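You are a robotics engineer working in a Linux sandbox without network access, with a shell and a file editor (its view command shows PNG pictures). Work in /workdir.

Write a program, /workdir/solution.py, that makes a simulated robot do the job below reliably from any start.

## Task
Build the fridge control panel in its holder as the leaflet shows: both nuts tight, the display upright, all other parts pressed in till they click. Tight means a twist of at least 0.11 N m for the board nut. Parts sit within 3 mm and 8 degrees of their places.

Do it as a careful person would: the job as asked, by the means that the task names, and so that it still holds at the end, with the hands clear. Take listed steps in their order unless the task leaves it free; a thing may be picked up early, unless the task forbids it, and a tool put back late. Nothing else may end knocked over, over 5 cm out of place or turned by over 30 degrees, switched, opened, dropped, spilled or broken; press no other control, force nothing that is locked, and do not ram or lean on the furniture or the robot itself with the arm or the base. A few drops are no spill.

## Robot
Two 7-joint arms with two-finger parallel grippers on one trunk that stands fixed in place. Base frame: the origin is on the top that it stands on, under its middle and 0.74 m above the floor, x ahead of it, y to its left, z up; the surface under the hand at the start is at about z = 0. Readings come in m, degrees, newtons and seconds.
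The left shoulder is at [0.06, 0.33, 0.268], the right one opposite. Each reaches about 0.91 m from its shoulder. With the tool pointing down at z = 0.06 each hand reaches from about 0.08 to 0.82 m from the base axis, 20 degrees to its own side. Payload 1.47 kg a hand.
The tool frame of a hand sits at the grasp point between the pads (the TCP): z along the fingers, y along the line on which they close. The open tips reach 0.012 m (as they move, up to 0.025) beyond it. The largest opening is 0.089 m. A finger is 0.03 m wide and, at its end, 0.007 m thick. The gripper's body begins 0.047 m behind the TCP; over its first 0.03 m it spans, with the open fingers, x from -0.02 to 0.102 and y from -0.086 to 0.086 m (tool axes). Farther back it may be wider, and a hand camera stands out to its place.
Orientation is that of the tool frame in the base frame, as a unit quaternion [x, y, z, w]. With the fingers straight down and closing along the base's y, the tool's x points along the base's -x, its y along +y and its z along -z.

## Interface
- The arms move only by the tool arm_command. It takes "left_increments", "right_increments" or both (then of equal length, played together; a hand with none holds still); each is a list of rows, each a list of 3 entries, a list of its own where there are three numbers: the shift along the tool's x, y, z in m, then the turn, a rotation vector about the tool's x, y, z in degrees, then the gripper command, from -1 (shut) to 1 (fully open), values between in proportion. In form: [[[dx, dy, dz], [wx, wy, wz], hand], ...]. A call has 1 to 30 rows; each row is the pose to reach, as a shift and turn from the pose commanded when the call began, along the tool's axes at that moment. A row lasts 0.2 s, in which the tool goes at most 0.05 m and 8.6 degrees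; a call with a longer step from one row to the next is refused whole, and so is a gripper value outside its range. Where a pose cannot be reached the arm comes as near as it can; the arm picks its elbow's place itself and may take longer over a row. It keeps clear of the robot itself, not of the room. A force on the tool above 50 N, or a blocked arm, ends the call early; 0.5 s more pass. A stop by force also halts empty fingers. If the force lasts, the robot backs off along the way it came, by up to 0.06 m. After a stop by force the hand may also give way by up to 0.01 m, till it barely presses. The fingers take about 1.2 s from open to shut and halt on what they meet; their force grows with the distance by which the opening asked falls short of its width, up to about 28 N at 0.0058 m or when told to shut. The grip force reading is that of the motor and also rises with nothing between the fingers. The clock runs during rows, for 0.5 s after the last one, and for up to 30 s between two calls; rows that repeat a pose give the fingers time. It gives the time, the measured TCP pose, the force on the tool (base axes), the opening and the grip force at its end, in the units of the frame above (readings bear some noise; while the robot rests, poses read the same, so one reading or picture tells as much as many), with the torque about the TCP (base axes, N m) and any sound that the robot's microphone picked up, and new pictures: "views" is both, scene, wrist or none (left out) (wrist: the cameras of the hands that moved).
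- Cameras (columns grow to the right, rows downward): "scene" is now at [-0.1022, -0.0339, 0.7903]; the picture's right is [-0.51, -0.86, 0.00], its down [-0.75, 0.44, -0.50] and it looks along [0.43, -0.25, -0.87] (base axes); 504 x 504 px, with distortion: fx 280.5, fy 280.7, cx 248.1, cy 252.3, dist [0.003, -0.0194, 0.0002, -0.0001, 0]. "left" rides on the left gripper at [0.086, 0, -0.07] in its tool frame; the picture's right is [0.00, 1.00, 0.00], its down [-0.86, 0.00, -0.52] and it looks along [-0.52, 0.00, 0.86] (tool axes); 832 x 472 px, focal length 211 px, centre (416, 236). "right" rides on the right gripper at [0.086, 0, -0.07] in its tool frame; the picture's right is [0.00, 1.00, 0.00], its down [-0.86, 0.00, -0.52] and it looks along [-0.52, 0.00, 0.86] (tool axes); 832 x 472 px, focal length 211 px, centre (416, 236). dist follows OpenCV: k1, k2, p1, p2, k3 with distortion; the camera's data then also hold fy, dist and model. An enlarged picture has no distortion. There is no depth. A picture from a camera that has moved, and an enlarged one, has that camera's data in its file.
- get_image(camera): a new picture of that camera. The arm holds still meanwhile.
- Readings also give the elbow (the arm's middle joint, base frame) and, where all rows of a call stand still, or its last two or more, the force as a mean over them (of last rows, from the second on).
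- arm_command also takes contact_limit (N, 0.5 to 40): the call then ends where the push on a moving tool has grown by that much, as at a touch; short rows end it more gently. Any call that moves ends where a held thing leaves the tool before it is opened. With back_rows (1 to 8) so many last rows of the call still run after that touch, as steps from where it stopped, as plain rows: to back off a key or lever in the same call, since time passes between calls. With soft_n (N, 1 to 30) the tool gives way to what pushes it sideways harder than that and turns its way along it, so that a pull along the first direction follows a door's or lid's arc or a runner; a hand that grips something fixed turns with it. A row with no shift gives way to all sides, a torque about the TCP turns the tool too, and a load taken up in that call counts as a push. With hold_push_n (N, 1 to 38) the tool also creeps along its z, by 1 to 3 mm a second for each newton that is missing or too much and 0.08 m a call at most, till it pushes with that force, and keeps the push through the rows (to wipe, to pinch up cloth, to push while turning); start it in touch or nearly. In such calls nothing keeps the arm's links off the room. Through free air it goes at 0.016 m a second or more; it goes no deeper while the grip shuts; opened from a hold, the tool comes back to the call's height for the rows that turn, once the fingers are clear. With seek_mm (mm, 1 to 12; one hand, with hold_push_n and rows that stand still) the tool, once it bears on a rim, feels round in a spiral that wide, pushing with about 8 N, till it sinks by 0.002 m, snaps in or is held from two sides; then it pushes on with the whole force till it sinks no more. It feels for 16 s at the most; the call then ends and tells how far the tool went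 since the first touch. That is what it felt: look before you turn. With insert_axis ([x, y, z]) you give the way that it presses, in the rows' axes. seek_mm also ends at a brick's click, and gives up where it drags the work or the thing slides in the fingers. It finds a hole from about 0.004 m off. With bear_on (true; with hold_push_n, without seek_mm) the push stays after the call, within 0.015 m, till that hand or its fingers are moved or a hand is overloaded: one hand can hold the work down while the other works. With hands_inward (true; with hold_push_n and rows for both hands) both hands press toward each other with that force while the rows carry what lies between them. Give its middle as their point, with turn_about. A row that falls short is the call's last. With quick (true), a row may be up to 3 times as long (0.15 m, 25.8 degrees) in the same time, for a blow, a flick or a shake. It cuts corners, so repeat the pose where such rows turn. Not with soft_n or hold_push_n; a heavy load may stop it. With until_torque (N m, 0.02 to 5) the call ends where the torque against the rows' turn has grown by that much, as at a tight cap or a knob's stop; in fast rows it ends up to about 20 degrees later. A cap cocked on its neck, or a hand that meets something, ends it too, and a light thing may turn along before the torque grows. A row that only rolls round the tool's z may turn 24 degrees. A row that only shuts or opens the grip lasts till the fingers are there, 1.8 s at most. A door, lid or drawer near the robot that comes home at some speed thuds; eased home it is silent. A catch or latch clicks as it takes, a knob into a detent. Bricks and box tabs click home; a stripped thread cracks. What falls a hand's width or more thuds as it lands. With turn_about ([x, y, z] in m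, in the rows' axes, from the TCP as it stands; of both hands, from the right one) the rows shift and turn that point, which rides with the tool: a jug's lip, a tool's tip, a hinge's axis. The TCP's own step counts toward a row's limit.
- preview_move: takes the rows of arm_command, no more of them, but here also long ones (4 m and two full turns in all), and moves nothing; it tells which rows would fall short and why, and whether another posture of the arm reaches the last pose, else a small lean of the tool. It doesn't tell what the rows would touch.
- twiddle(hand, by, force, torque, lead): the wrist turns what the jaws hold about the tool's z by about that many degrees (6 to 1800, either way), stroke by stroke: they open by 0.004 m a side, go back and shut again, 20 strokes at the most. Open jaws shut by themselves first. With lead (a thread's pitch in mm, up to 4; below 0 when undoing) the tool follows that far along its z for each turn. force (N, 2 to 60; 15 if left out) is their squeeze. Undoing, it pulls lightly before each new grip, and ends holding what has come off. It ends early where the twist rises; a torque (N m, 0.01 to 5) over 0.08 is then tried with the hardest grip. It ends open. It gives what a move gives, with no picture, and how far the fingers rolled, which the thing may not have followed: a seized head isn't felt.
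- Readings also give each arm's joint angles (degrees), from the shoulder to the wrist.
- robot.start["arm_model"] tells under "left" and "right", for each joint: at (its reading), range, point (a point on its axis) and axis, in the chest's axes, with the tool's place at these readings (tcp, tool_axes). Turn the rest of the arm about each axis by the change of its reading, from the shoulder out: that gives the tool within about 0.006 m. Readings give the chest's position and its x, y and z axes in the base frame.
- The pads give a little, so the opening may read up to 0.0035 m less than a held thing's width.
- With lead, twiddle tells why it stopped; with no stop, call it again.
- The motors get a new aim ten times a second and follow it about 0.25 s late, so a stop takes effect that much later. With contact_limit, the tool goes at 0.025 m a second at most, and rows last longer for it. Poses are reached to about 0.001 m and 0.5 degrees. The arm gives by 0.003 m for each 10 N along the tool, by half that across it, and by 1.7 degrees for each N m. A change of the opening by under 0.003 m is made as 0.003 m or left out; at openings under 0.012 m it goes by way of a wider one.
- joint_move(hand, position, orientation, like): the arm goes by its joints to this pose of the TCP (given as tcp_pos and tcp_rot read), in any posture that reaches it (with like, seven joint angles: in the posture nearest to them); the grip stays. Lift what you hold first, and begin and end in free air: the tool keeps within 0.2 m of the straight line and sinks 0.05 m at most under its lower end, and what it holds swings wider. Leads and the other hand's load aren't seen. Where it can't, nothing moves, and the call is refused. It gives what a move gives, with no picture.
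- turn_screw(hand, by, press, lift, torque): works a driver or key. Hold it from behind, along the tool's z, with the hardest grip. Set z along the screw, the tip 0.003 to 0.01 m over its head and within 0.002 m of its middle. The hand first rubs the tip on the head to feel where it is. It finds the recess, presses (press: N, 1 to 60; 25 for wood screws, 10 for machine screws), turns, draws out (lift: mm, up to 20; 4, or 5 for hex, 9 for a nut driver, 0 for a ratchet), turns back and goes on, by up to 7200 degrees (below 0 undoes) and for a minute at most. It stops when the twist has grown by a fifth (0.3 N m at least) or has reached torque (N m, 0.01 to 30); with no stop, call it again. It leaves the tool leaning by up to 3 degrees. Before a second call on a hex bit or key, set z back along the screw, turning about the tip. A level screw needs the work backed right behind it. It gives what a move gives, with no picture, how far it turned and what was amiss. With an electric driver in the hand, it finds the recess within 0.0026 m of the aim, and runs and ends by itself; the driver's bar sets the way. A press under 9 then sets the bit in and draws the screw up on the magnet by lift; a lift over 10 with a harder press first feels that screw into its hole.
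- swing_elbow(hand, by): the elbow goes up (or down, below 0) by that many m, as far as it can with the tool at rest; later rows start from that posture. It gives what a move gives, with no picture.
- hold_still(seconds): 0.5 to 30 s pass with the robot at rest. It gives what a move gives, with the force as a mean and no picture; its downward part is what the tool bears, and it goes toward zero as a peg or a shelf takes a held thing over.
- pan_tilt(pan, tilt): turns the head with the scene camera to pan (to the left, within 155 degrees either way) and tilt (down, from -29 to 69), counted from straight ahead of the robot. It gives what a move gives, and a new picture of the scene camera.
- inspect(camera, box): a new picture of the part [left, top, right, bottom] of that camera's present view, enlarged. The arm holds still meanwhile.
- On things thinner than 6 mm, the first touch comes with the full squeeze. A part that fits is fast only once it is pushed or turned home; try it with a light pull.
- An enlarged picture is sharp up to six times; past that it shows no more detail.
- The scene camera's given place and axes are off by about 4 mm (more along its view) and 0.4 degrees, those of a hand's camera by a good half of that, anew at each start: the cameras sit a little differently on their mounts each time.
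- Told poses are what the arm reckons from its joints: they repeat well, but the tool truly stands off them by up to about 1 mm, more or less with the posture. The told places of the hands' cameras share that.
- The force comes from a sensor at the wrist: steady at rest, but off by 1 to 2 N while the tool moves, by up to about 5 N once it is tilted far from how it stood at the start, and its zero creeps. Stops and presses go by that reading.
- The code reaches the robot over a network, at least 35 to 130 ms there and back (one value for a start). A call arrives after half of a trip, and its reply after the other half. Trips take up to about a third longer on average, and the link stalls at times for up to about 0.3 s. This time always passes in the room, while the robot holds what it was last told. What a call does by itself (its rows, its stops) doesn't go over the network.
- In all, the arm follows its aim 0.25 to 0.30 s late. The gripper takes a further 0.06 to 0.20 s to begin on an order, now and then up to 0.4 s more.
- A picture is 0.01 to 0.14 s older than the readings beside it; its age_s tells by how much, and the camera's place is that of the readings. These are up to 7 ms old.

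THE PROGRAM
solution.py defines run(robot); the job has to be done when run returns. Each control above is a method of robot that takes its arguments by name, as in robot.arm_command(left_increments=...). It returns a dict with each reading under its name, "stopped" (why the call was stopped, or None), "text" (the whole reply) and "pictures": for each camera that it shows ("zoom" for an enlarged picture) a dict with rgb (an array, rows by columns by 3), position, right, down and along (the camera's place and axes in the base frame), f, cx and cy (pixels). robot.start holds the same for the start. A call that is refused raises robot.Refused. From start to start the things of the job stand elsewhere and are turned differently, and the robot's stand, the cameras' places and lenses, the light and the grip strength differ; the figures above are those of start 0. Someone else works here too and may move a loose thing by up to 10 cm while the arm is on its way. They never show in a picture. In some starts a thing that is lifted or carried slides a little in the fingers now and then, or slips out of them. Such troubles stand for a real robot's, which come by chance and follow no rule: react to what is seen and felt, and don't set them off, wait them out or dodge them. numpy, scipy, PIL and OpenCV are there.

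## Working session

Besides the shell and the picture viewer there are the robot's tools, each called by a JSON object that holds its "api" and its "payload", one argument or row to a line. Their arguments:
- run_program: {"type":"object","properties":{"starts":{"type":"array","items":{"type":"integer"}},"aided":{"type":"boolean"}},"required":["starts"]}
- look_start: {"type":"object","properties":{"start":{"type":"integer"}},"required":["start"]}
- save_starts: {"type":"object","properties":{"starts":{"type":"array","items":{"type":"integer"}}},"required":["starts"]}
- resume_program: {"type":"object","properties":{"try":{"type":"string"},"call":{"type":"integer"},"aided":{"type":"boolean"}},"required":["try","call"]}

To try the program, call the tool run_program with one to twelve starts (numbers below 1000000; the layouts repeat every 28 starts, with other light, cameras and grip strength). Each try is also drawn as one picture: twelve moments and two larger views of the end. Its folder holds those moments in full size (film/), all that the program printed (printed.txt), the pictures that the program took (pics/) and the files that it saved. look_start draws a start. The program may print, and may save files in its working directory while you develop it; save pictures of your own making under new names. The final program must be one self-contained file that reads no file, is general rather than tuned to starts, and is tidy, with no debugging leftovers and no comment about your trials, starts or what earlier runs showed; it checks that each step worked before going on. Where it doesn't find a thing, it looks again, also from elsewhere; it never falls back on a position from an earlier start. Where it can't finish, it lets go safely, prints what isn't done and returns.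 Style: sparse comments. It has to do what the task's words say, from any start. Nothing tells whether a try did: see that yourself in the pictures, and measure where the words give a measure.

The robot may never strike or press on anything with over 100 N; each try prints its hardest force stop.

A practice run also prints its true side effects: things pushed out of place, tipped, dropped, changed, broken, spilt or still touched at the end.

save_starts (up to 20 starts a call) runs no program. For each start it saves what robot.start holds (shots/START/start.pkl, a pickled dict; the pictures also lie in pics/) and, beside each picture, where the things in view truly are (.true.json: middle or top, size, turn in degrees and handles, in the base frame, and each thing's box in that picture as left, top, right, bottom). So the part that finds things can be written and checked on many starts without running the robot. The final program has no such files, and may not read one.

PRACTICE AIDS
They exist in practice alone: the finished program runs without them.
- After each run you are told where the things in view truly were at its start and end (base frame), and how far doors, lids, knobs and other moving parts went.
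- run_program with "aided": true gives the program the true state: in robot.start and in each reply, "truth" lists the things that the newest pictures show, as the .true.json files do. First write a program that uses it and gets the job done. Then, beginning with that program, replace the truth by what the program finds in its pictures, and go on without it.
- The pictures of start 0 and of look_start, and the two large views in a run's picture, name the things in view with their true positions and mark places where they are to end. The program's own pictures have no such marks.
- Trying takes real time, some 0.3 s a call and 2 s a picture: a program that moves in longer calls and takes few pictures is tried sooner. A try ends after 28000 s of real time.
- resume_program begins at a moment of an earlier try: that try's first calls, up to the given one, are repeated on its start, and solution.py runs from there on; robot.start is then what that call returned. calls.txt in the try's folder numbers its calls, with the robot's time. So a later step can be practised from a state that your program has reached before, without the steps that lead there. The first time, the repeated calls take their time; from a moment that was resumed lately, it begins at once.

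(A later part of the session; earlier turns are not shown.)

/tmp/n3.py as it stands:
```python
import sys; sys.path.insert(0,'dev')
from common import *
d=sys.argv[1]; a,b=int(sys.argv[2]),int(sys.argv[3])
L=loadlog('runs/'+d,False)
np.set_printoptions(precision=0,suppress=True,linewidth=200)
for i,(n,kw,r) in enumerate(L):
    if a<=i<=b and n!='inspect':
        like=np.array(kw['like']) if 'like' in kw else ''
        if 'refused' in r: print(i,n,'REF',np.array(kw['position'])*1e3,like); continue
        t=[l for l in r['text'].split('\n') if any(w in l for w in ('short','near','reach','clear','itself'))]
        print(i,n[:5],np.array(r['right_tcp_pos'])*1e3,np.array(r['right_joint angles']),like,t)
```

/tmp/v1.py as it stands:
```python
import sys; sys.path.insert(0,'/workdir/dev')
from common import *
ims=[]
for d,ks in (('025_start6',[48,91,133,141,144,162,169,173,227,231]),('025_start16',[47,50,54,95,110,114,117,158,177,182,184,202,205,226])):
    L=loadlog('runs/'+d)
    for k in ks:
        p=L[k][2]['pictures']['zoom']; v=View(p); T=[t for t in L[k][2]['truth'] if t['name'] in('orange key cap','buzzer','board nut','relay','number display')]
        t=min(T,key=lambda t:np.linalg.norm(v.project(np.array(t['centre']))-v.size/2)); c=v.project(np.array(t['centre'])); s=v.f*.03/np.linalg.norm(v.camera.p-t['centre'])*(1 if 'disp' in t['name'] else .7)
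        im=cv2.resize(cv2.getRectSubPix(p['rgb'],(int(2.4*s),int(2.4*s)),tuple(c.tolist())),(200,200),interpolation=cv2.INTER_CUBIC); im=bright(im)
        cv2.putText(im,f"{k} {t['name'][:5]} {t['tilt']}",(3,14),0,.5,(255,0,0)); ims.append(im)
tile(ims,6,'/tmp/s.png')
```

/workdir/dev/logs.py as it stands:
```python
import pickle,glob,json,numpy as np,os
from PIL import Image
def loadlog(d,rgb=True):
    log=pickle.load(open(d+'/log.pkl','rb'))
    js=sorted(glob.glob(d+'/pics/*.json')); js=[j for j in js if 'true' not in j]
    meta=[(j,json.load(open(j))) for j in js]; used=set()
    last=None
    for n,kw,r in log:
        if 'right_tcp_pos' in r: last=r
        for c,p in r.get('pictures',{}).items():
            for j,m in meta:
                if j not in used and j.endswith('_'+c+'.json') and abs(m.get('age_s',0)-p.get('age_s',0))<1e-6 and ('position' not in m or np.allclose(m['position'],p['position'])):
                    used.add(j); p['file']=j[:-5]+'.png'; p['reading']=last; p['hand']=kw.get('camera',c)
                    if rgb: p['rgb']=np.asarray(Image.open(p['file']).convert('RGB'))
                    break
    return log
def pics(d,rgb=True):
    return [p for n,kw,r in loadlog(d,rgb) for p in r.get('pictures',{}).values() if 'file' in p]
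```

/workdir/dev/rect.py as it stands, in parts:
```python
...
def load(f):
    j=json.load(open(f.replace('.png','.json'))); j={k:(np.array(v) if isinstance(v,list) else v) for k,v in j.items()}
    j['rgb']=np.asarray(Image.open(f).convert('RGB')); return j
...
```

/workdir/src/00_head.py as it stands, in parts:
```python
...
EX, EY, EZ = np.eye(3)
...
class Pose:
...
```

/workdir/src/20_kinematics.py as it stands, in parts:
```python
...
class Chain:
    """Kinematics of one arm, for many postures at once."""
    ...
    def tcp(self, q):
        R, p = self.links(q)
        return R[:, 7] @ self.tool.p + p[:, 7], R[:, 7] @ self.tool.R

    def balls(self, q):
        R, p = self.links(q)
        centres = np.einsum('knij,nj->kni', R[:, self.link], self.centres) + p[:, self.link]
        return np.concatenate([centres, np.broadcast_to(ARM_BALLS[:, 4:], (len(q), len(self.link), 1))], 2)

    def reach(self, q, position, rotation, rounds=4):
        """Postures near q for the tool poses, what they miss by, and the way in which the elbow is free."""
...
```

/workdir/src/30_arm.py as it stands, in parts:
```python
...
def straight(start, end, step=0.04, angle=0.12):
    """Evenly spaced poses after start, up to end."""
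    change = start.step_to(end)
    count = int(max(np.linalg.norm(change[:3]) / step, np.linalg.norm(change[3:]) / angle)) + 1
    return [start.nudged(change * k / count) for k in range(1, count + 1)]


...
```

View /tmp/s.png

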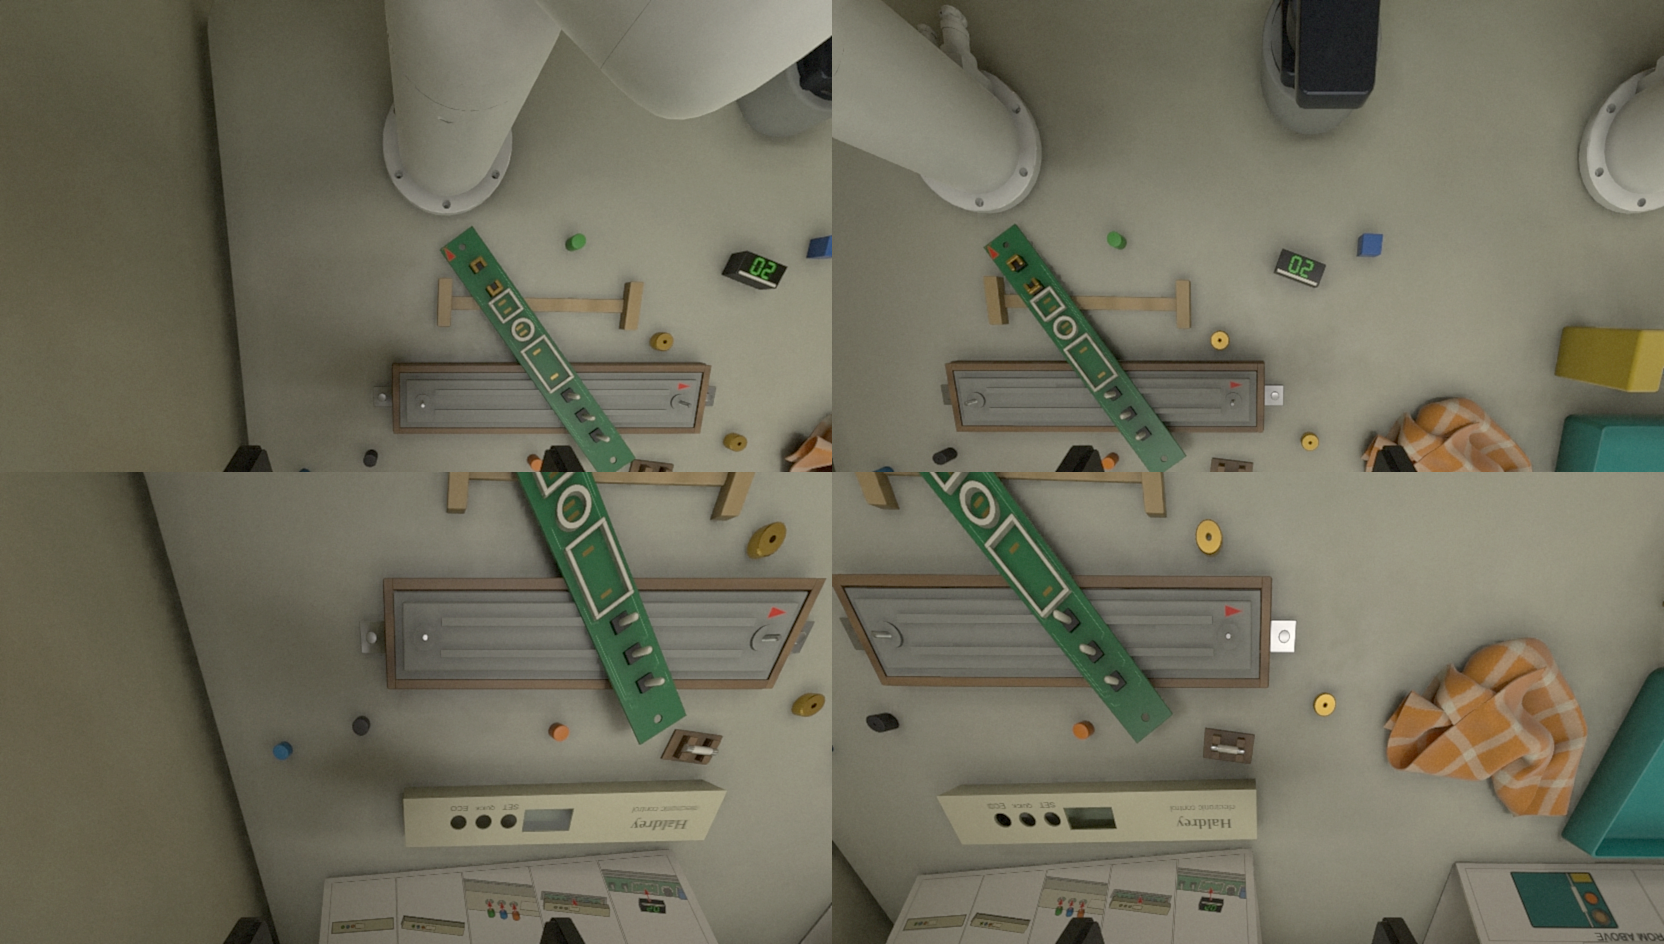

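```bash
cd /workdir && sed -i "s/^        t=min(T,key/        if not T: continue\n        t=min(T,key/" /tmp/v1.py && python /tmp/v1.py; python /tmp/n3.py 025_start6 176 190 | cut -c1-170;  python /tmp/n3.py 025_start6 69 74 | cut -c1-170
```

```text
176 joint [ 458. -358.  167.] [ -25.  -15.   18.  145.   19.   42. -133.] [ -27.  -16.   20.  145.   21.   42. -134.] []
177 joint [ 464. -330.  134.] [  -1.   -6.   -7.  142.   27.   44. -129.] [  -1.   -6.   -7.  142.   27.   44. -129.] []
178 joint [ 477. -304.  136.] [  17.   -6.  -21.  143.   30.   39. -135.] [  18.   -6.  -22.  143.   30.   39. -134.] []
179 joint [ 486. -278.  135.] [  34.   -6.  -34.  143.   32.   35. -140.] [  36.   -6.  -36.  143.   32.   35. -139.] []
180 joint [ 478. -244.  110.] [  37.   -0.  -31.  141.   31.   37. -141.] [  52.   -1.  -46.  141.   31.   37. -141.] []
181 joint [ 472. -216.   97.] [  65.    4.  -54.  139.   29.   38. -142.] [  70.    5.  -59.  139.   30.   38. -143.] []
182 joint [ 436. -327.   66.] [  81.    8.  -82.  146.   23.   37. -144.] [  83.   11.  -84.  145.   27.   38. -148.] []
183 joint [ 398. -417.   81.] [ 101.   18. -112.  152.   27.   38. -154.] [ 102.   17. -113.  152.   26.   38. -153.] []
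184 arm_c [ 399. -416.   47.] [  86.    8.  -97.  153.   16.   28. -146.]  []
185 arm_c [ 398. -416.   48.] [  87.    8.  -98.  154.   17.   28. -147.]  []
186 arm_c [ 398. -416.   29.] [  58.    7.  -69.  154.   16.   24. -146.]  []
187 arm_c [ 398. -416.   29.] [  59.    7.  -70.  154.   15.   24. -145.]  []
188 arm_c [ 398. -416.   57.] [  56.  -10.  -73.  153.  -18.   31. -121.]  []
189 joint [ 378. -415.   39.] [ 71.  -0. -85. 153.  -3.  33. -32.] [ 72.  -1. -86. 153.  -4.  33. -31.] []
190 joint_move REF [ 378. -418.   48.] [  87.    8. -100.  152.   11.   36.   58.]
69 arm_c [ 361. -391.   51.] [-21. -10.  16. 164. 141.   8.  37.]  []
70 arm_c [ 361. -392.   33.] [-26.  -5.  18. 162. 149.  10.  25.]  []
71 arm_c [ 361. -392.   33.] [-26.  -5.  18. 162. 149.  10.  25.]  []
72 arm_c [ 361. -391.   84.] [ -2. -19.   4. 167. 120.   0.  63.]  []
73 joint [ 363. -386.   72.] [ 13.  -6.  -1. 158. 123. -16.  39.] [ 14.  -6.  -2. 157. 125. -16.  37.] []
74 arm_c [ 363. -386.   72.] [ 13.  -6.  -1. 158. 123. -16.  39.]  []
```

View /tmp/s.png

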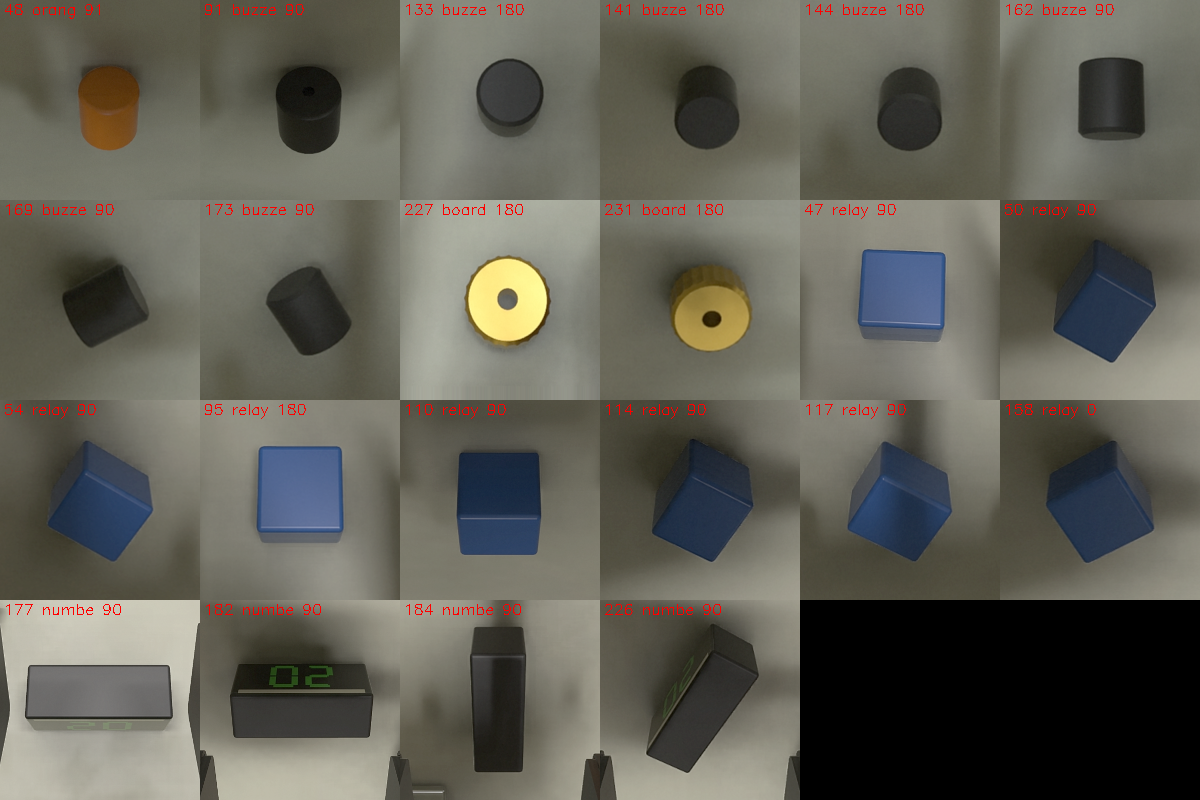

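```bash
cd /workdir; cat > dev/dr.py <<'EOF'
from common import *
np.set_printoptions(precision=0,suppress=True,linewidth=220)
D=[]
for d in sorted(glob.glob('runs/02[0-9]_*')+glob.glob('runs/019_*')):
    if not os.path.exists(d+'/log.pkl') or d.endswith('019_start11'): continue
    L=loadlog(d,False); ch=Chain(L[0][2],'right'); q=None
    for i,(n,kw,r) in enumerate(L):
        if 'right_tcp_pos' not in r: continue
        q1=np.radians(r['right_joint angles'])
        if n=='arm_command' and 'right_increments' in kw and 'until_torque' not in kw:
            A,B=(Pose(*(v[0] for v in ch.tcp(x[None]))) for x in (q,q1)); p=q[None]
            for s in straight(A,B,.01,.1): p,miss,free=ch.reach(p,s.p[None],s.R[None])
            e=np.linalg.norm(ch.balls(p)[0][:,:3]-ch.balls(q1[None])[0][:,:3],axis=1).max()
            D.append((d[5:],i,q,q1,p[0],free[0],e,np.linalg.norm(A.p-B.p),len(kw['right_increments'])))
        q=q1
pickle.dump(D,open('/tmp/dr.pkl','wb'))
E=np.array([x[6] for x in D])*1e3; print(len(D),np.percentile(E,[50,90,99,99.5,100]))
for x in sorted(D,key=lambda x:-x[6])[:28]: print(x[0],x[1],'e%.0f d%.0f n%d'%(x[6]*1e3,x[7]*1e3,x[8]),np.degrees(x[2]),np.degrees(x[3]-x[4]))
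EOF
python dev/dr.py
```

```text
3023 [ 0.  1.  7. 12. 32.]
020_start73 405 e32 d46 n3 [ 119.   20.  -57.  146. -166.  -59.  162.] [ 7.  5. -9.  1.  6. -2. -8.]
020_start73 676 e30 d57 n3 [  92.   20. -108.  145.   28.   45.  158.] [ 3.  6. -3. -1.  9.  3. -7.]
020_start73 409 e29 d63 n7 [ 115.   38.  -56.  146. -149.  -53.  142.] [ 4.  5. -6.  1.  4. -2. -7.]
019_start25 34 e24 d38 n2 [ 99. -13. -99. 142. 158. -38. 106.] [-0. -5.  3.  1. -7. -1.  8.]
020_start73 412 e23 d52 n3 [  91.   42.  -41.  108. -159.  -77.  158.] [ 4.  3. -7.  1.  5. -2. -5.]
025_start6 191 e22 d15 n5 [ 71.  -0. -85. 153.  -3.  33. -32.] [-5.  4.  5.  0.  6. -1. -5.]
020_start6 278 e19 d47 n3 [  90.   20. -106.  146.   29.   43.  157.] [ 1.  4. -1. -0.  6.  2. -4.]
020_start70 44 e16 d39 n4 [-10.  15.  76. 149. 150. -30.  13.] [ 1.  3.  0.  1. -5. -1.  6.]
020_start75 54 e15 d17 n6 [ 50. -16. -61. 158. 154. -32. 100.] [ 3. -3. -1.  1. -5. -1.  7.]
020_start56 178 e12 d31 n4 [  46.   16.  -71.  141. -154.  -36.   44.] [ 2.  2. -3.  0.  4. -1. -4.]
020_start73 322 e12 d47 n3 [ 65.   3.  13. 137.  -1.  40. -42.] [-7.  0.  7. -0. -2.  0.  2.]
020_start1 74 e12 d45 n3 [  51.    3.   22.  138.   -2.   39. -106.] [-7.  1.  7. -0. -3.  0.  2.]
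020_start73 679 e12 d75 n8 [ 59.  19. -70. 147.  37.  31. 152.] [-2.  2.  2. -0.  3.  1. -2.]
020_start1 471 e12 d47 n3 [ 106.   23. -124.  154. -152.  -43.   93.] [-2.  2.  0.  1.  4. -1. -5.]
020_start56 204 e12 d31 n4 [  46.   16.  -71.  141. -154.  -36.   44.] [ 2.  2. -3.  0.  3. -1. -4.]
020_start80 421 e12 d64 n7 [ 22.  -6.  63. 161. 137.  -5.  68.] [ 6. -0. -5.  1. -5. -0.  6.]
020_start56 231 e11 d31 n4 [  46.   16.  -71.  141. -154.  -36.   44.] [ 2.  2. -3.  0.  3. -1. -4.]
020_start6 284 e11 d65 n7 [ 59.  18. -72. 148.  35.  31. 153.] [-2.  2.  2. -0.  3.  1. -2.]
020_start56 233 e11 d18 n3 [  60.   13.  -84.  139. -160.  -41.   50.] [ 1.  2. -2.  0.  3. -1. -3.]
020_start80 333 e10 d9 n13 [ 39.   7.  12. 135. -16.  55. -27.] [-6.  0.  6. -0. -1.  0.  1.]
020_start56 180 e10 d18 n3 [  60.   13.  -85.  139. -160.  -41.   50.] [ 1.  2. -2.  0.  3. -1. -3.]
020_start73 552 e10 d46 n3 [ 20.   7.   6. 130.  -1.  43. 118.] [ 5. -0. -5.  0.  2. -0. -1.]
020_start1 472 e10 d17 n7 [  89.   15. -104.  156. -152.  -31.   94.] [ 1.  2. -2.  1.  4. -1. -4.]
020_start1 433 e9 d45 n3 [ 15.   4.   5. 134.  -0.  42. 112.] [ 5. -0. -5.  0.  2. -0. -1.]
020_start75 78 e9 d40 n5 [  48.   14.  -65.  143. -157.  -34.   54.] [ 4.  2. -5.  0.  3. -0. -3.]
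020_start73 74 e8 d48 n3 [  2.   2.  40. 151. 161. -50. -18.] [ 4. -1. -5. -0.  1.  0. -2.]
020_start70 41 e8 d21 n2 [-36.  11. 100. 147. 160. -36.   2.] [-1.  1.  2.  0. -3. -0.  3.]
020_start80 553 e7 d17 n7 [ 26.   9.  -1. 155. 158. -39. -14.] [-4. -0.  5.  0. -1. -0.  2.]
```

```bash
cd /workdir && cat > /tmp/t5.py <<'EOF'
import sys; sys.path.insert(0,'/workdir/dev')
from common import *
np.set_printoptions(precision=0,suppress=True,linewidth=220)
L=loadlog('runs/025_start6',False); ch=Chain(L[0][2],'right')
wall=lambda q:(ch.balls(q)[0][:,1]-ch.balls(q)[0][:,3]+.515)*1e3
for k in (183,184,186,188):
    q=np.radians(L[k][2]['right_joint angles'])[None]; print(k,np.degrees(q[0]),wall(q)[7:].min().round(),wall(q)[7:].argmin()+7)
q=np.radians(L[183][2]['right_joint angles'])[None]; p,R=ch.tcp(q)
for n in (3,12):
  q=np.radians(L[183][2]['right_joint angles'])[None]
  for z in np.r_[np.linspace(0,-.052,n+1)[1:],np.linspace(-.052,0,n+1)[1:]]:
    q,m,_=ch.reach(q,p+EZ*z,R)
    if n==3 or abs(z)<1e-6 or z==-.052: print(n,round(z*1e3),np.degrees(q[0]),wall(q)[7:].min().round())
D=pickle.load(open('/tmp/dr.pkl','rb'))
for x in D:
    if x[0]=='025_start6' and 183<x[1]<189: print(x[1],np.degrees(x[4]),round(x[6]*1e3))
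EOF
python /tmp/t5.py
```

```text
183 [ 101.   18. -112.  152.   27.   38. -154.] 52.0 29
184 [  86.    8.  -97.  153.   16.   29. -146.] 42.0 26
186 [  58.    7.  -69.  154.   16.   24. -146.] 42.0 26
188 [  56.  -10.  -73.  153.  -18.   31. -121.] -13.0 19
3 -17 [  96.   13. -107.  153.   23.   33. -152.] 51.0
3 -35 [  85.    7.  -97.  154.   15.   28. -145.] 41.0
3 -52 [  67.   14.  -76.  153.   31.   27. -157.] 52.0
3 -35 [  82.   12.  -92.  153.   26.   30. -153.] 52.0
3 -17 [  93.   15. -104.  152.   27.   34. -154.] 52.0
3 0 [  99.   19. -110.  152.   29.   39. -156.] 52.0
12 -52 [  59.    8.  -70.  154.   19.   25. -148.] 45.0
12 0 [ 102.   17. -114.  152.   26.   38. -153.] 52.0
184 [  86.    7.  -98.  153.   16.   28. -146.] 1
185 [  87.    8.  -98.  154.   17.   28. -147.] 0
186 [  56.    6.  -68.  154.   15.   24. -145.] 3
187 [  59.    7.  -70.  154.   15.   24. -145.] 0
188 [  58.  -10.  -75.  153.  -20.   31. -120.] 4
```

```bash
cd /workdir; ls; ls src dev; wc -l src/*; cat dev/build.sh
```

```text
__pycache__
dev
pics
runs
shots
solution.py
src
start0
dev:
armtest.py
build.sh
common.py
d1.py
d2.py
d3.py
dims.py
dr.py
e1.py
e10.py
e11.py
e2.py
e22.py
e23.py
e24.py
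e3.py
e4.py
e5.py
e6.py
e7.py
e8.py
e9.py
ed.py
lay.py
lib0.py
lib1.py
lib2.py
logs.py
logwrap.py
m1.py
m2.py
m3.py
m4.py
m5.py
m6.py
m7.py
m8.py
model.pkl
model_const.py
mounts.pkl
p1.py
p2.py
pall.sh
rect.py
rp.py
sc.py
sc2.py
sc3.py
sheet.py
show.py
spy.py
sv.py
t1.py
t2.py
truth.py
w1.py

src:
00_head.py
10_fit.py
12_shapes.py
14_kinds.py
15_find.py
20_kinematics.py
25_space.py
30_arm.py
35_pilot.py
40_bench.py
50_handling.py
60_job.py
   85 src/00_head.py
  322 src/10_fit.py
  111 src/12_shapes.py
  110 src/14_kinds.py
  140 src/15_find.py
   94 src/20_kinematics.py
  185 src/25_space.py
  141 src/30_arm.py
   77 src/35_pilot.py
  153 src/40_bench.py
  237 src/50_handling.py
  258 src/60_job.py
 1913 total
#!/bin/bash
# build.sh [extra dev files...] : solution.py = src + extras
cd /workdir; cat src/*.py "$@" > solution.py; python -m py_compile solution.py
```

```bash
cd /workdir; cat src/00_head.py src/10_fit.py src/12_shapes.py
```

```text
"""Builds the fridge control panel: board, nuts, fuse, buzzer, relay, display, cover, key caps."""
import copy
import itertools
from dataclasses import dataclass, replace

import cv2
import numpy as np
from scipy.optimize import minimize
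from scipy.sparse.csgraph import dijkstra
from scipy.spatial.transform import Rotation

MM = 0.001
EX, EY, EZ = np.eye(3)


class Trouble(Exception):
    """A step did not work; it may be tried again."""


class Refusal(Trouble):
    """The robot did not take a call."""


class NoWay(Trouble):
    """An arm cannot get to a place."""


class GiveUp(Exception):
    """The job cannot be finished."""


# ---------------------------------------------------------------- geometry

def turn(vector):
    return Rotation.from_rotvec(vector).as_matrix()


def turn_vector(matrix):
    return Rotation.from_matrix(matrix).as_rotvec()


def unit(vector):
    return vector / np.linalg.norm(vector, axis=-1, keepdims=True)


def wrap(angle, period=2 * np.pi):
    return (angle + period / 2) % period - period / 2


class Pose:
    def __init__(self, p=(0, 0, 0), R=None):
        self.p = np.array(p, float)
        self.R = np.eye(3) if R is None else np.array(R, float)

    @staticmethod
    def flat(x, y, z, yaw):
        return Pose((x, y, z), turn(EZ * yaw))

    def __matmul__(self, other):
        return Pose(self.p + self.R @ other.p, self.R @ other.R)

    def __call__(self, points):
        return np.asarray(points) @ self.R.T + self.p

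    def inv(self):
        return Pose(-self.R.T @ self.p, self.R.T)

    def shifted(self, by):
        return Pose(self.p + by, self.R)

    def nudged(self, step):
        return Pose(self.p + step[:3], turn(step[3:6]) @ self.R)

    def step_to(self, other):
        return np.r_[other.p - self.p, turn_vector(other.R @ self.R.T)]

    @property
    def yaw(self):
        return np.arctan2(self.R[1, 0], self.R[0, 0])

    @property
    def tilt(self):
        return np.arccos(np.clip(self.R[2, 2], -1, 1))


# ---------------------------------------------------------------- edge models and their fit to pictures

BRIGHT = np.array([1, 1, 1]) / 3
RED = np.array([1, -0.5, -0.5])
GREEN = np.array([-0.5, 1, -0.5])
BLUE = np.array([-0.7, -0.3, 1])
YELLOW = np.array([0.5, 0.5, -1])
ORANGE = np.array([1, 0, -1])
ANY = np.zeros(3)


def rectangle(x, y, length, width):
    return np.array([x, y]) + np.array([[-1, -1], [1, -1], [1, 1], [-1, 1]]) * [length / 2, width / 2]


def circle(x, y, diameter, corners=36):
    angle = np.arange(corners) * 2 * np.pi / corners
    return np.array([x, y]) + np.c_[np.cos(angle), np.sin(angle)] * diameter / 2


def side_normals(polygon):
    return np.cross(unit(np.c_[np.roll(polygon, -1, 0) - polygon, np.zeros(len(polygon))]), EZ)


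class Shape:
    """Edges and hiding solids of a thing, given in mm.

    Each edge point has a tangent, a direction that points into the thing, the colour that grows
    in that direction, and the normals of the two faces that meet there.
    """

    def __init__(self, spacing=2.0):
        self.spacing = spacing
        self.rows = []
        self.solids = []

    def line(self, a, b, inward, colour=ANY, faces=(EZ, EZ), outline=False, tag=0):
        a, b = np.asarray(a, float), np.asarray(b, float)
        count = max(1, int(round(np.linalg.norm(b - a) / self.spacing)))
        for share in (np.arange(count) + 0.5) / count:
            self.rows.append(np.r_[(a + share * (b - a)) * MM, unit(b - a), inward, colour, *faces, outline, tag])
        return self

    def patch(self, polygon, z, colour=ANY, tag=0):
        """A flat mark; its corners run counter-clockwise."""
        for a, b in zip(polygon, np.roll(polygon, -1, 0)):
            self.line(np.r_[a, z], np.r_[b, z], np.cross(EZ, unit(np.r_[b - a, 0])), colour, tag=tag)
        return self

    def solid(self, polygon, low, high, bevel=0.0):
        out = side_normals(polygon)
        offsets = np.r_[(out[:, :2] * polygon).sum(1), high, -low] - bevel
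        self.solids.append((np.vstack([out, EZ, -EZ]), offsets * MM))
        return self

    def prism(self, polygon, low, high, colour=ANY, foot=True, creases=False, bevel=0.0, tag=0):
        """A convex upright solid: its outline in its colour, and its inner edges if asked."""
        out = side_normals(polygon)
        for a, b, side, before in zip(polygon, np.roll(polygon, -1, 0), out, np.roll(out, 1, 0)):
            corner = (side + before) * (1 - side @ before)
            edges = [(np.r_[a, high], np.r_[b, high], EZ, side + EZ), (np.r_[a, low], np.r_[a, high], before, corner),
                     (np.r_[a, low], np.r_[b, low], -EZ, side - EZ)]
            for start, end, face, outward in edges[:2 + foot]:
                self.line(start - bevel * outward, end - bevel * outward, -side - face, colour, (side, face),
                          not (creases and face is EZ), tag)
        return self.solid(polygon, low, high, bevel)

    def socket(self, inner, outer, low, high, tag=0):
        """A pale rim."""
        self.patch(outer, high, ANY, tag).patch(inner, high, -BRIGHT, tag)
        step = max(1, len(inner) // 8)
        for k in range(0, len(inner), step):
            self.solid(np.array([inner[k - step], outer[k - step], outer[k], inner[k]]), low, high)
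        return self

    def add(self, other, pose=Pose()):
        for row in other.rows:
            vectors = row[:18].reshape(6, 3) @ pose.R.T
            self.rows.append(np.r_[vectors[0] + pose.p, *vectors[1:3], row[9:12], *vectors[4:], row[18:]])
        self.solids += [(normals @ pose.R.T, offsets + normals @ pose.R.T @ pose.p) for normals, offsets in other.solids]
        return self

    def done(self):
        rows = np.array(self.rows)
        self.points, self.tangents, self.inward, self.colour, self.face_a, self.face_b = np.split(rows[:, :18], 6, 1)
        self.outline, self.tag = rows[:, 18] > 0, rows[:, 19].astype(int)
        return self

    def hides(self, eye, points, slack=0.6 * MM):
        hidden = np.zeros(len(points), bool)
        rays = points - eye
        end = 1 - slack / np.linalg.norm(rays, axis=1)
        for normals, offsets in self.solids:
            rate = rays @ normals.T
            rate[np.abs(rate) < 1e-12] = 1e-12
            at = (offsets - 0.15 * MM - normals @ eye) / rate
            enter = np.where(rate < 0, at, 0).max(1)
            leave = np.where(rate > 0, at, 1).min(1)
            hidden |= enter < np.minimum(leave, end)
        return hidden

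    def seen_from(self, eye):
        """Indices of the edge points in sight, and their colours."""
        rays = eye - self.points
        a, b = (rays * self.face_a).sum(1) > 0, (rays * self.face_b).sum(1) > 0
        index = np.flatnonzero((a != b) | (a & b & ~self.outline))
        index = index[~self.hides(eye, self.points[index])]
        crease = (a & b & (self.face_a != self.face_b).any(1))[index]
        return index, np.where(crease[:, None], 0, self.colour[index])


class Balls:
    """Balls that hide what lies behind them."""

    def __init__(self, balls):
        self.balls = balls

    def hides(self, eye, points):
        length = np.linalg.norm(points - eye, axis=1)
        rays, hidden = (points - eye) / length[:, None], np.zeros(len(points), bool)
        for centre, radius in zip(self.balls[:, :3] - eye, self.balls[:, 3]):
            along = rays @ centre
            hidden |= (centre @ centre - along ** 2 < radius ** 2) & (along > 0) & (along < length)
        return hidden


def camera_pose(picture):
    axes = np.c_[picture['right'], picture['down'], picture['along']]
    return Pose(picture['position'], Rotation.from_matrix(axes).as_matrix())


class View:
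    """A picture with the corrected pose of its camera, and the shapes that hide parts of it."""

    def __init__(self, picture, mount=np.zeros(6), tint=np.ones(3), tool=None, screens=()):
        self.told = camera_pose(picture)
        self.camera = self.mounted(mount)
        self.f = picture['f']
        self.centre = np.array([picture['cx'], picture['cy']]) - 0.5
        self.tool, self.screens = tool, list(screens)
        self.rgb = picture['rgb']
        self.size = np.array(self.rgb.shape[1::-1])
        self.image = cv2.GaussianBlur((self.rgb / tint).astype(np.float32), (0, 0), 0.8)

    def mounted(self, mount):
        return self.told @ Pose().nudged(mount[:6])

    def behind(self, screens):
        view = copy.copy(self)
        view.screens = self.screens + list(screens)
        return view

    def project(self, points, camera=None):
        camera = camera or self.camera
        local = (np.asarray(points) - camera.p) @ camera.R
        return self.centre + self.f * local[..., :2] / np.maximum(local[..., 2:], 1e-4)

    def shows(self, points, border=3):
        points = np.asarray(points)
        pixels = self.project(points)
        seen = ((pixels > border) & (pixels < self.size - border)).all(-1)
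        for shape, pose in self.screens:
            back = pose.inv()
            seen[seen] = ~shape.hides(back(self.camera.p), back(points[seen]))
        return seen

    def sample(self, pixels):
        flat = np.asarray(pixels, np.float32).reshape(len(pixels), -1, 2)
        values = cv2.remap(self.image, flat, None, cv2.INTER_LINEAR, borderMode=cv2.BORDER_REPLICATE)
        return values.reshape(*np.shape(pixels)[:-1], 3)


def grey_tint(pixels):
    """The colour cast, from pixels of which most are grey."""
    shares = (pixels + 1) / (pixels + 1).mean(1, keepdims=True)
    tint = np.median(shares, 0)
    for width in (0.1, 0.05, 0.03):
        weight = np.exp(-((shares - tint) ** 2).sum(1) / width ** 2) + 1e-12
        tint = weight @ shares / weight.sum()
    return tint


class Sighting:
    """The edge points of one shape in one view, and the picture's contrast across each of them."""

    def __init__(self, view, shape, place, x, reach):
        self.view, self.place = view, place
        pose, camera = place(x, view)
        index, colour = shape.seen_from(pose.inv()(camera.p))
        keep = view.shows(pose(shape.points[index]))
        self.index, colour = index[keep], colour[keep]
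        self.points, self.tag = shape.points[self.index], shape.tag[self.index]
        self.origin = self.pixels(x)
        along = unit(view.project(pose(self.points + 0.2 * MM * shape.tangents[self.index]), camera) - self.origin + 1e-9)
        inward = view.project(pose(self.points + 0.2 * MM * shape.inward[self.index]), camera) - self.origin
        self.normal = along[:, ::-1] * [1, -1]
        self.normal *= np.where((self.normal * inward).sum(1) < 0, -1, 1)[:, None]
        self.pixel = np.maximum((pose(self.points) - camera.p) @ camera.R[:, 2], 0.02) / view.f
        self.steps = int(np.clip(reach / self.pixel.min(), 2, 90)) + 3 if len(self.index) else 3
        self.contrast = np.zeros((len(self.index), 2 * self.steps - 1))
        if len(self.index):
            self.contrast = self.profile(along, colour, shape.spacing * MM)

    def profile(self, along, colour, spacing):
        across = np.arange(-self.steps, self.steps + 1)[:, None, None] * self.normal[:, None, None]
        width = np.clip(0.4 * spacing / self.pixel, 0.7, 4)[:, None] * np.linspace(-1, 1, 5)
        spots = self.origin[:, None, None] + across + (width[..., None] * along[:, None])[:, None]
        values = self.view.sample(spots).mean(2)
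        level = cv2.blur(values.mean(2), (9, 1))[:, 1:-1] + 25
        slope = (values[:, 2:] - values[:, :-2]) / level[..., None]
        signed = (slope * colour[:, None]).sum(2)
        return np.where(colour.any(1)[:, None], np.maximum(signed, 0), np.sqrt((slope ** 2).mean(2)))

    def pixels(self, x):
        pose, camera = self.place(x, self.view)
        return self.view.project(pose(self.points), camera)

    def offsets(self, x):
        return ((self.pixels(x) - self.origin) * self.normal).sum(1)

    def slopes(self, x):
        here = self.offsets(x)
        return np.array([self.offsets(x + step) - here for step in np.eye(len(x)) * 1e-5]).T / 1e-5

    def support(self, offsets, blur):
        votes = self.contrast / (self.contrast + 0.06)
        votes = cv2.GaussianBlur(votes.astype(np.float32), (0, 1), blur, sigmaY=1e-3)
        column = np.clip(np.rint(offsets).astype(int) + self.steps - 1, 0, votes.shape[1] - 1)
        return votes[np.arange(len(votes)), column].sum(-1)

    def peaks(self, reach):
        """Offset of the nearest clear edge from each point, and a weight for it."""
        at = np.arange(self.contrast.shape[1]) - self.steps + 1
        c = self.contrast
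        top = np.pad((c[:, 1:-1] >= c[:, :-2]) & (c[:, 1:-1] > c[:, 2:]), ((0, 0), (1, 1)))
        width = np.maximum(reach / self.pixel, 1.5)[:, None]
        best = np.clip((top * c * np.exp(-(at / width) ** 2)).argmax(1), 1, len(at) - 2)
        rows = np.arange(len(c))
        left, middle, right = c[rows, best - 1], c[rows, best], c[rows, best + 1]
        shift = np.clip(0.5 * (left - right) / np.minimum(left - 2 * middle + right, -1e-6), -0.5, 0.5)
        return at[best] + shift, top[rows, best] * middle ** 2 / (middle ** 2 + 0.04 ** 2)


@dataclass
class Fit:
    x: np.ndarray
    score: float
    count: int
    sightings: list
    hits: list

    def share(self, tag):
        hits = np.concatenate([hit[s.tag == tag] for s, hit in zip(self.sightings, self.hits)] + [[]])
        return hits.mean() if len(hits) else 0.0


def fit_edges(items, x, spread, search=None, reach=(1.2 * MM, 0.7 * MM, 0.5 * MM)):
    """Fits parameters x so that shapes lie on the edges of pictures.

    items: (view, shape, place), where place(x, view) gives the poses of shape and camera.
    spread: how far each parameter may be off. search: (span, step) of each, for a first grid search.
    """
    prior = np.array(x, float)
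    x = prior.copy()

    def sight(far):
        return [s for s in (Sighting(*item, x, far) for item in items) if len(s.index)]

    if search is not None:
        axes = [np.linspace(-span, span, 2 * int(round(span / step)) + 1) for span, step in search]
        grid = np.array(list(itertools.product(*axes)))
        votes = np.zeros(len(grid))
        for probe, item in ((Sighting(*item, x, 0), item) for item in items):
            if len(probe.index):
                slopes = probe.slopes(x)
                far = (np.abs(slopes) @ [span for span, _ in search] * probe.pixel).max()
                blur = max(0.35 * np.median(np.abs(slopes) @ [step * (span > 0) for span, step in search]), 0.6)
                sighting = Sighting(*item, x, far)
                for part in np.array_split(np.arange(len(grid)), len(grid) // 1500 + 1):
                    votes[part] += sighting.support(grid[part] @ slopes.T, blur)
        x = x + grid[np.argmax(votes * (1 - 0.02 * ((grid / spread) ** 2).mean(1)))]
    sightings, hits = [], []
    for far in reach:
        sightings = sight(far)
        if not sightings:
            return Fit(x, 0.0, 0, [], [])
        found, strength = (np.concatenate(v) for v in zip(*(s.peaks(far) for s in sightings)))
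        pixel = np.concatenate([s.pixel for s in sightings])
        noise = np.maximum(0.3 * far / pixel, 0.6)
        slopes = np.vstack([s.slopes(x) for s in sightings])
        step = np.zeros(len(x))
        for _ in range(6):
            miss = found - slopes @ step
            weight = 0.3 * strength / (noise ** 2 + miss ** 2) * noise ** 2 / (noise ** 2 + 0.25 * miss ** 2)
            normal = slopes.T @ (weight[:, None] * slopes) + np.diag(1 / np.square(spread))
            step = np.linalg.solve(normal, slopes.T @ (weight * found) + (prior - x) / np.square(spread))
        x = x + step
        hit = strength * (np.abs(found - slopes @ step) < np.maximum(0.45 * MM / pixel, 1.2))
        hits = np.split(hit, np.cumsum([len(s.index) for s in sightings])[:-1])
    return Fit(x, float(hit.mean()), len(hit), sightings, hits)


FLAT = (0, 1, 5)
LEVEL = (0, 1, 2, 5)
FREE = (0, 1, 2, 3, 4, 5)


def fit_pose(views, shape, pose, free=FLAT, spread=(0.01, 0.01, 0.2), search=None, frame=None, **more):
    """Fits a pose, which moves along and about the free axes of a frame (the base, if none)."""
    frame = frame or Pose()
    local = frame.inv() @ pose

    def posed(x):
        step = np.zeros(6)
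        step[list(free)] = x
        return frame @ local.nudged(step)

    items = [(view, shape, lambda x, view: (posed(x), view.camera)) for view in views]
    fit = fit_edges(items, np.zeros(len(free)), np.array(spread), search, **more)
    return posed(fit.x), fit




# ---------------------------------------------------------------- the things of the job (mm; x along the panel, z = 0 at the foot)

STUDS, KEYS = (-138, 138), (52, 78, 104)
MARK = 1  # tag of the edges that tell one end of a thing from the other


def arrow(tip, base, y):
    return np.array([[tip, y], [base, y - 3.9], [base, y + 3.9]])


def finger_shape(opening):
    """Both fingers in the tool frame."""
    finger = Shape(1.0).prism(rectangle(0, 1.025, 31.55, 2.05), 0.87, 39.2, -BRIGHT, bevel=0.2)
    finger.prism(rectangle(0, 4.43, 30.9, 4.76), 2.8, 40.9, -BRIGHT).prism(rectangle(0, 10.35, 14.5, 7.05), 11.7, 34, -BRIGHT)
    tips = Pose((0.87 * MM, 0, tip_depth(opening)), turn(EX * np.pi))
    shape = Shape(1.0)
    for side in (0, np.pi):
        shape.add(finger, tips @ Pose(R=turn(EZ * side)) @ Pose((0, opening / 2, 0)))
    return shape.done()


def hand_screen(opening):
    """What the hand hides from its own camera, in the tool frame."""
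    gap, tip = opening / 2 / MM, tip_depth(opening) / MM
    links = Shape().solid(np.array([[8, -75], [52, -75], [gap + 20, tip - 32], [gap, tip - 32]]), -13, 13)
    half = Shape().solid(rectangle(0, gap + 3.5, 34, 8.4), tip - 42, tip + 0.3)
    half.solid(rectangle(0, gap + 10, 18, 10), tip - 42, tip - 10).add(links, Pose(R=np.c_[EY, EZ, EX]))
    return Shape().solid(rectangle(0, 0, 80, 110), -150, -50).add(half).add(half, Pose(R=turn(EZ * np.pi)))


def plate_shape():
    shape = Shape(2.5).patch(arrow(-149.6, -134.9, -17.1), 23.3, RED, MARK).solid(rectangle(0, 0, 326, 62), 0, 18)
    for side, stud in zip((-1, 1), STUDS):
        shape.patch(rectangle(0, side * 11, 250, 5.6), 25.6).patch(circle(stud, 0, 17.9, 24), 25.9)
        shape.prism(circle(stud, 0, 5.1, 12), 26, 38, foot=False)
    return shape.done()


def holder_shape():
    return Shape(2.5).socket(rectangle(0, 0, 328.1, 63.8), rectangle(0, 0, 341.4, 76.9), 0, 19.2).add(plate_shape()).done()


def board_shape():
    shape = Shape().prism(rectangle(0, 0, 300, 42), 0, 2, GREEN).patch(arrow(-149, -134.4, -16.2), 2, RED, MARK)
    for x in (-67, -57, -35.5, -28.5, -4, 28):
        shape.patch(rectangle(x, 0, 2.7, 8.4), 2, RED)
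    for x in STUDS:
        shape.patch(circle(x, 0, 6.9, 12), 2, -GREEN)
    shape.socket(rectangle(-62, 0, 21.3, 21.3), rectangle(-62, 0, 26.1, 26.1), 2, 7, MARK)
    shape.socket(circle(-32, 0, 17.2, 24), circle(-32, 0, 23.4, 24), 2, 7, MARK)
    shape.socket(rectangle(12, 0, 49.3, 25.3), rectangle(12, 0, 54.1, 30.1), 2, 7)
    for x in KEYS:
        shape.prism(rectangle(x, 0, 11.5, 11.5), 2, 7, -GREEN).solid(circle(x, 0, 5, 8), 7, 26)
    for x in (-112.7, -83.3):
        shape.prism(rectangle(x, 0, 11, 13.6), 2, 13.3, -GREEN)
    return shape.done()


def fuse_shape():
    tube = Shape(1.0).prism(circle(0, 0, 6.2, 24), -16, 16)
    shape = Shape(1.0).add(tube, Pose((0, 0, 3 * MM), turn(EY * np.pi / 2)))
    for side in (-1, 1):
        shape.line((side * 9.7, -2, 5.7), (side * 9.7, 2, 5.7), -side * EX)
    return shape.done()


def fuse_rest_shape():
    shape = Shape(1.5).prism(rectangle(0, 0, 50, 30), 0, 2.7, RED)
    for x, y in itertools.product((-12, 12), (-7.4, 7.4)):
        shape.prism(rectangle(x, y, 8, 7), 2.7, 13.8, foot=False, creases=True)
    return shape.done()


def display_shape():
    shape = Shape(1.5).prism(rectangle(0, 0, 47.8, 23.8), 0, 18, -BRIGHT, creases=True, bevel=0.3)
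    return shape.patch(rectangle(0, -9.6, 42.6, 2.5), 18, BRIGHT, MARK).done()


def cover_shape():
    shape = Shape(2.5).prism(rectangle(0, 0, 320, 56), 0, 33.8, creases=True)
    shape.patch(rectangle(12, 0, 48.5, 25.5), 33.8, -BRIGHT)
    for x in KEYS:
        shape.patch(circle(x, 0, 17.1, 24), 33.8, -BRIGHT, MARK)
    return shape.done()


def nut_shape():
    return Shape(1.0).prism(circle(0, 0, 20.1), 0, 11, YELLOW, bevel=0.45).patch(circle(0, 0, 4.9, 12), 11, -BRIGHT).done()


def round_shape(diameter, height, colour):
    return Shape(1.0).prism(circle(0, 0, diameter), 0, height, colour, bevel=0.15).done()


def relay_shape():
    return Shape(1.0).prism(rectangle(0, 0, 20, 20), 0, 18, BLUE, creases=True, bevel=0.15).done()


LEAFLET_LEAN = Pose(R=turn(EX * np.radians(62)))


def leaflet_shape():
    """The ruled sheet, which leans back from its foot."""
    sheet = Shape(8.0).patch(rectangle(0, 148.5, 420, 297), 0)
    for x in (-202, -121.5, -40.5, 40.5, 121.5, 202):
        sheet.line((x, 8, 0), (x, 272, 0), EX)
    for y in (8, 140, 272):
        sheet.line((-202, y, 0), (202, y, 0), EY)
    return Shape(8.0).add(sheet, LEAFLET_LEAN).done()
```

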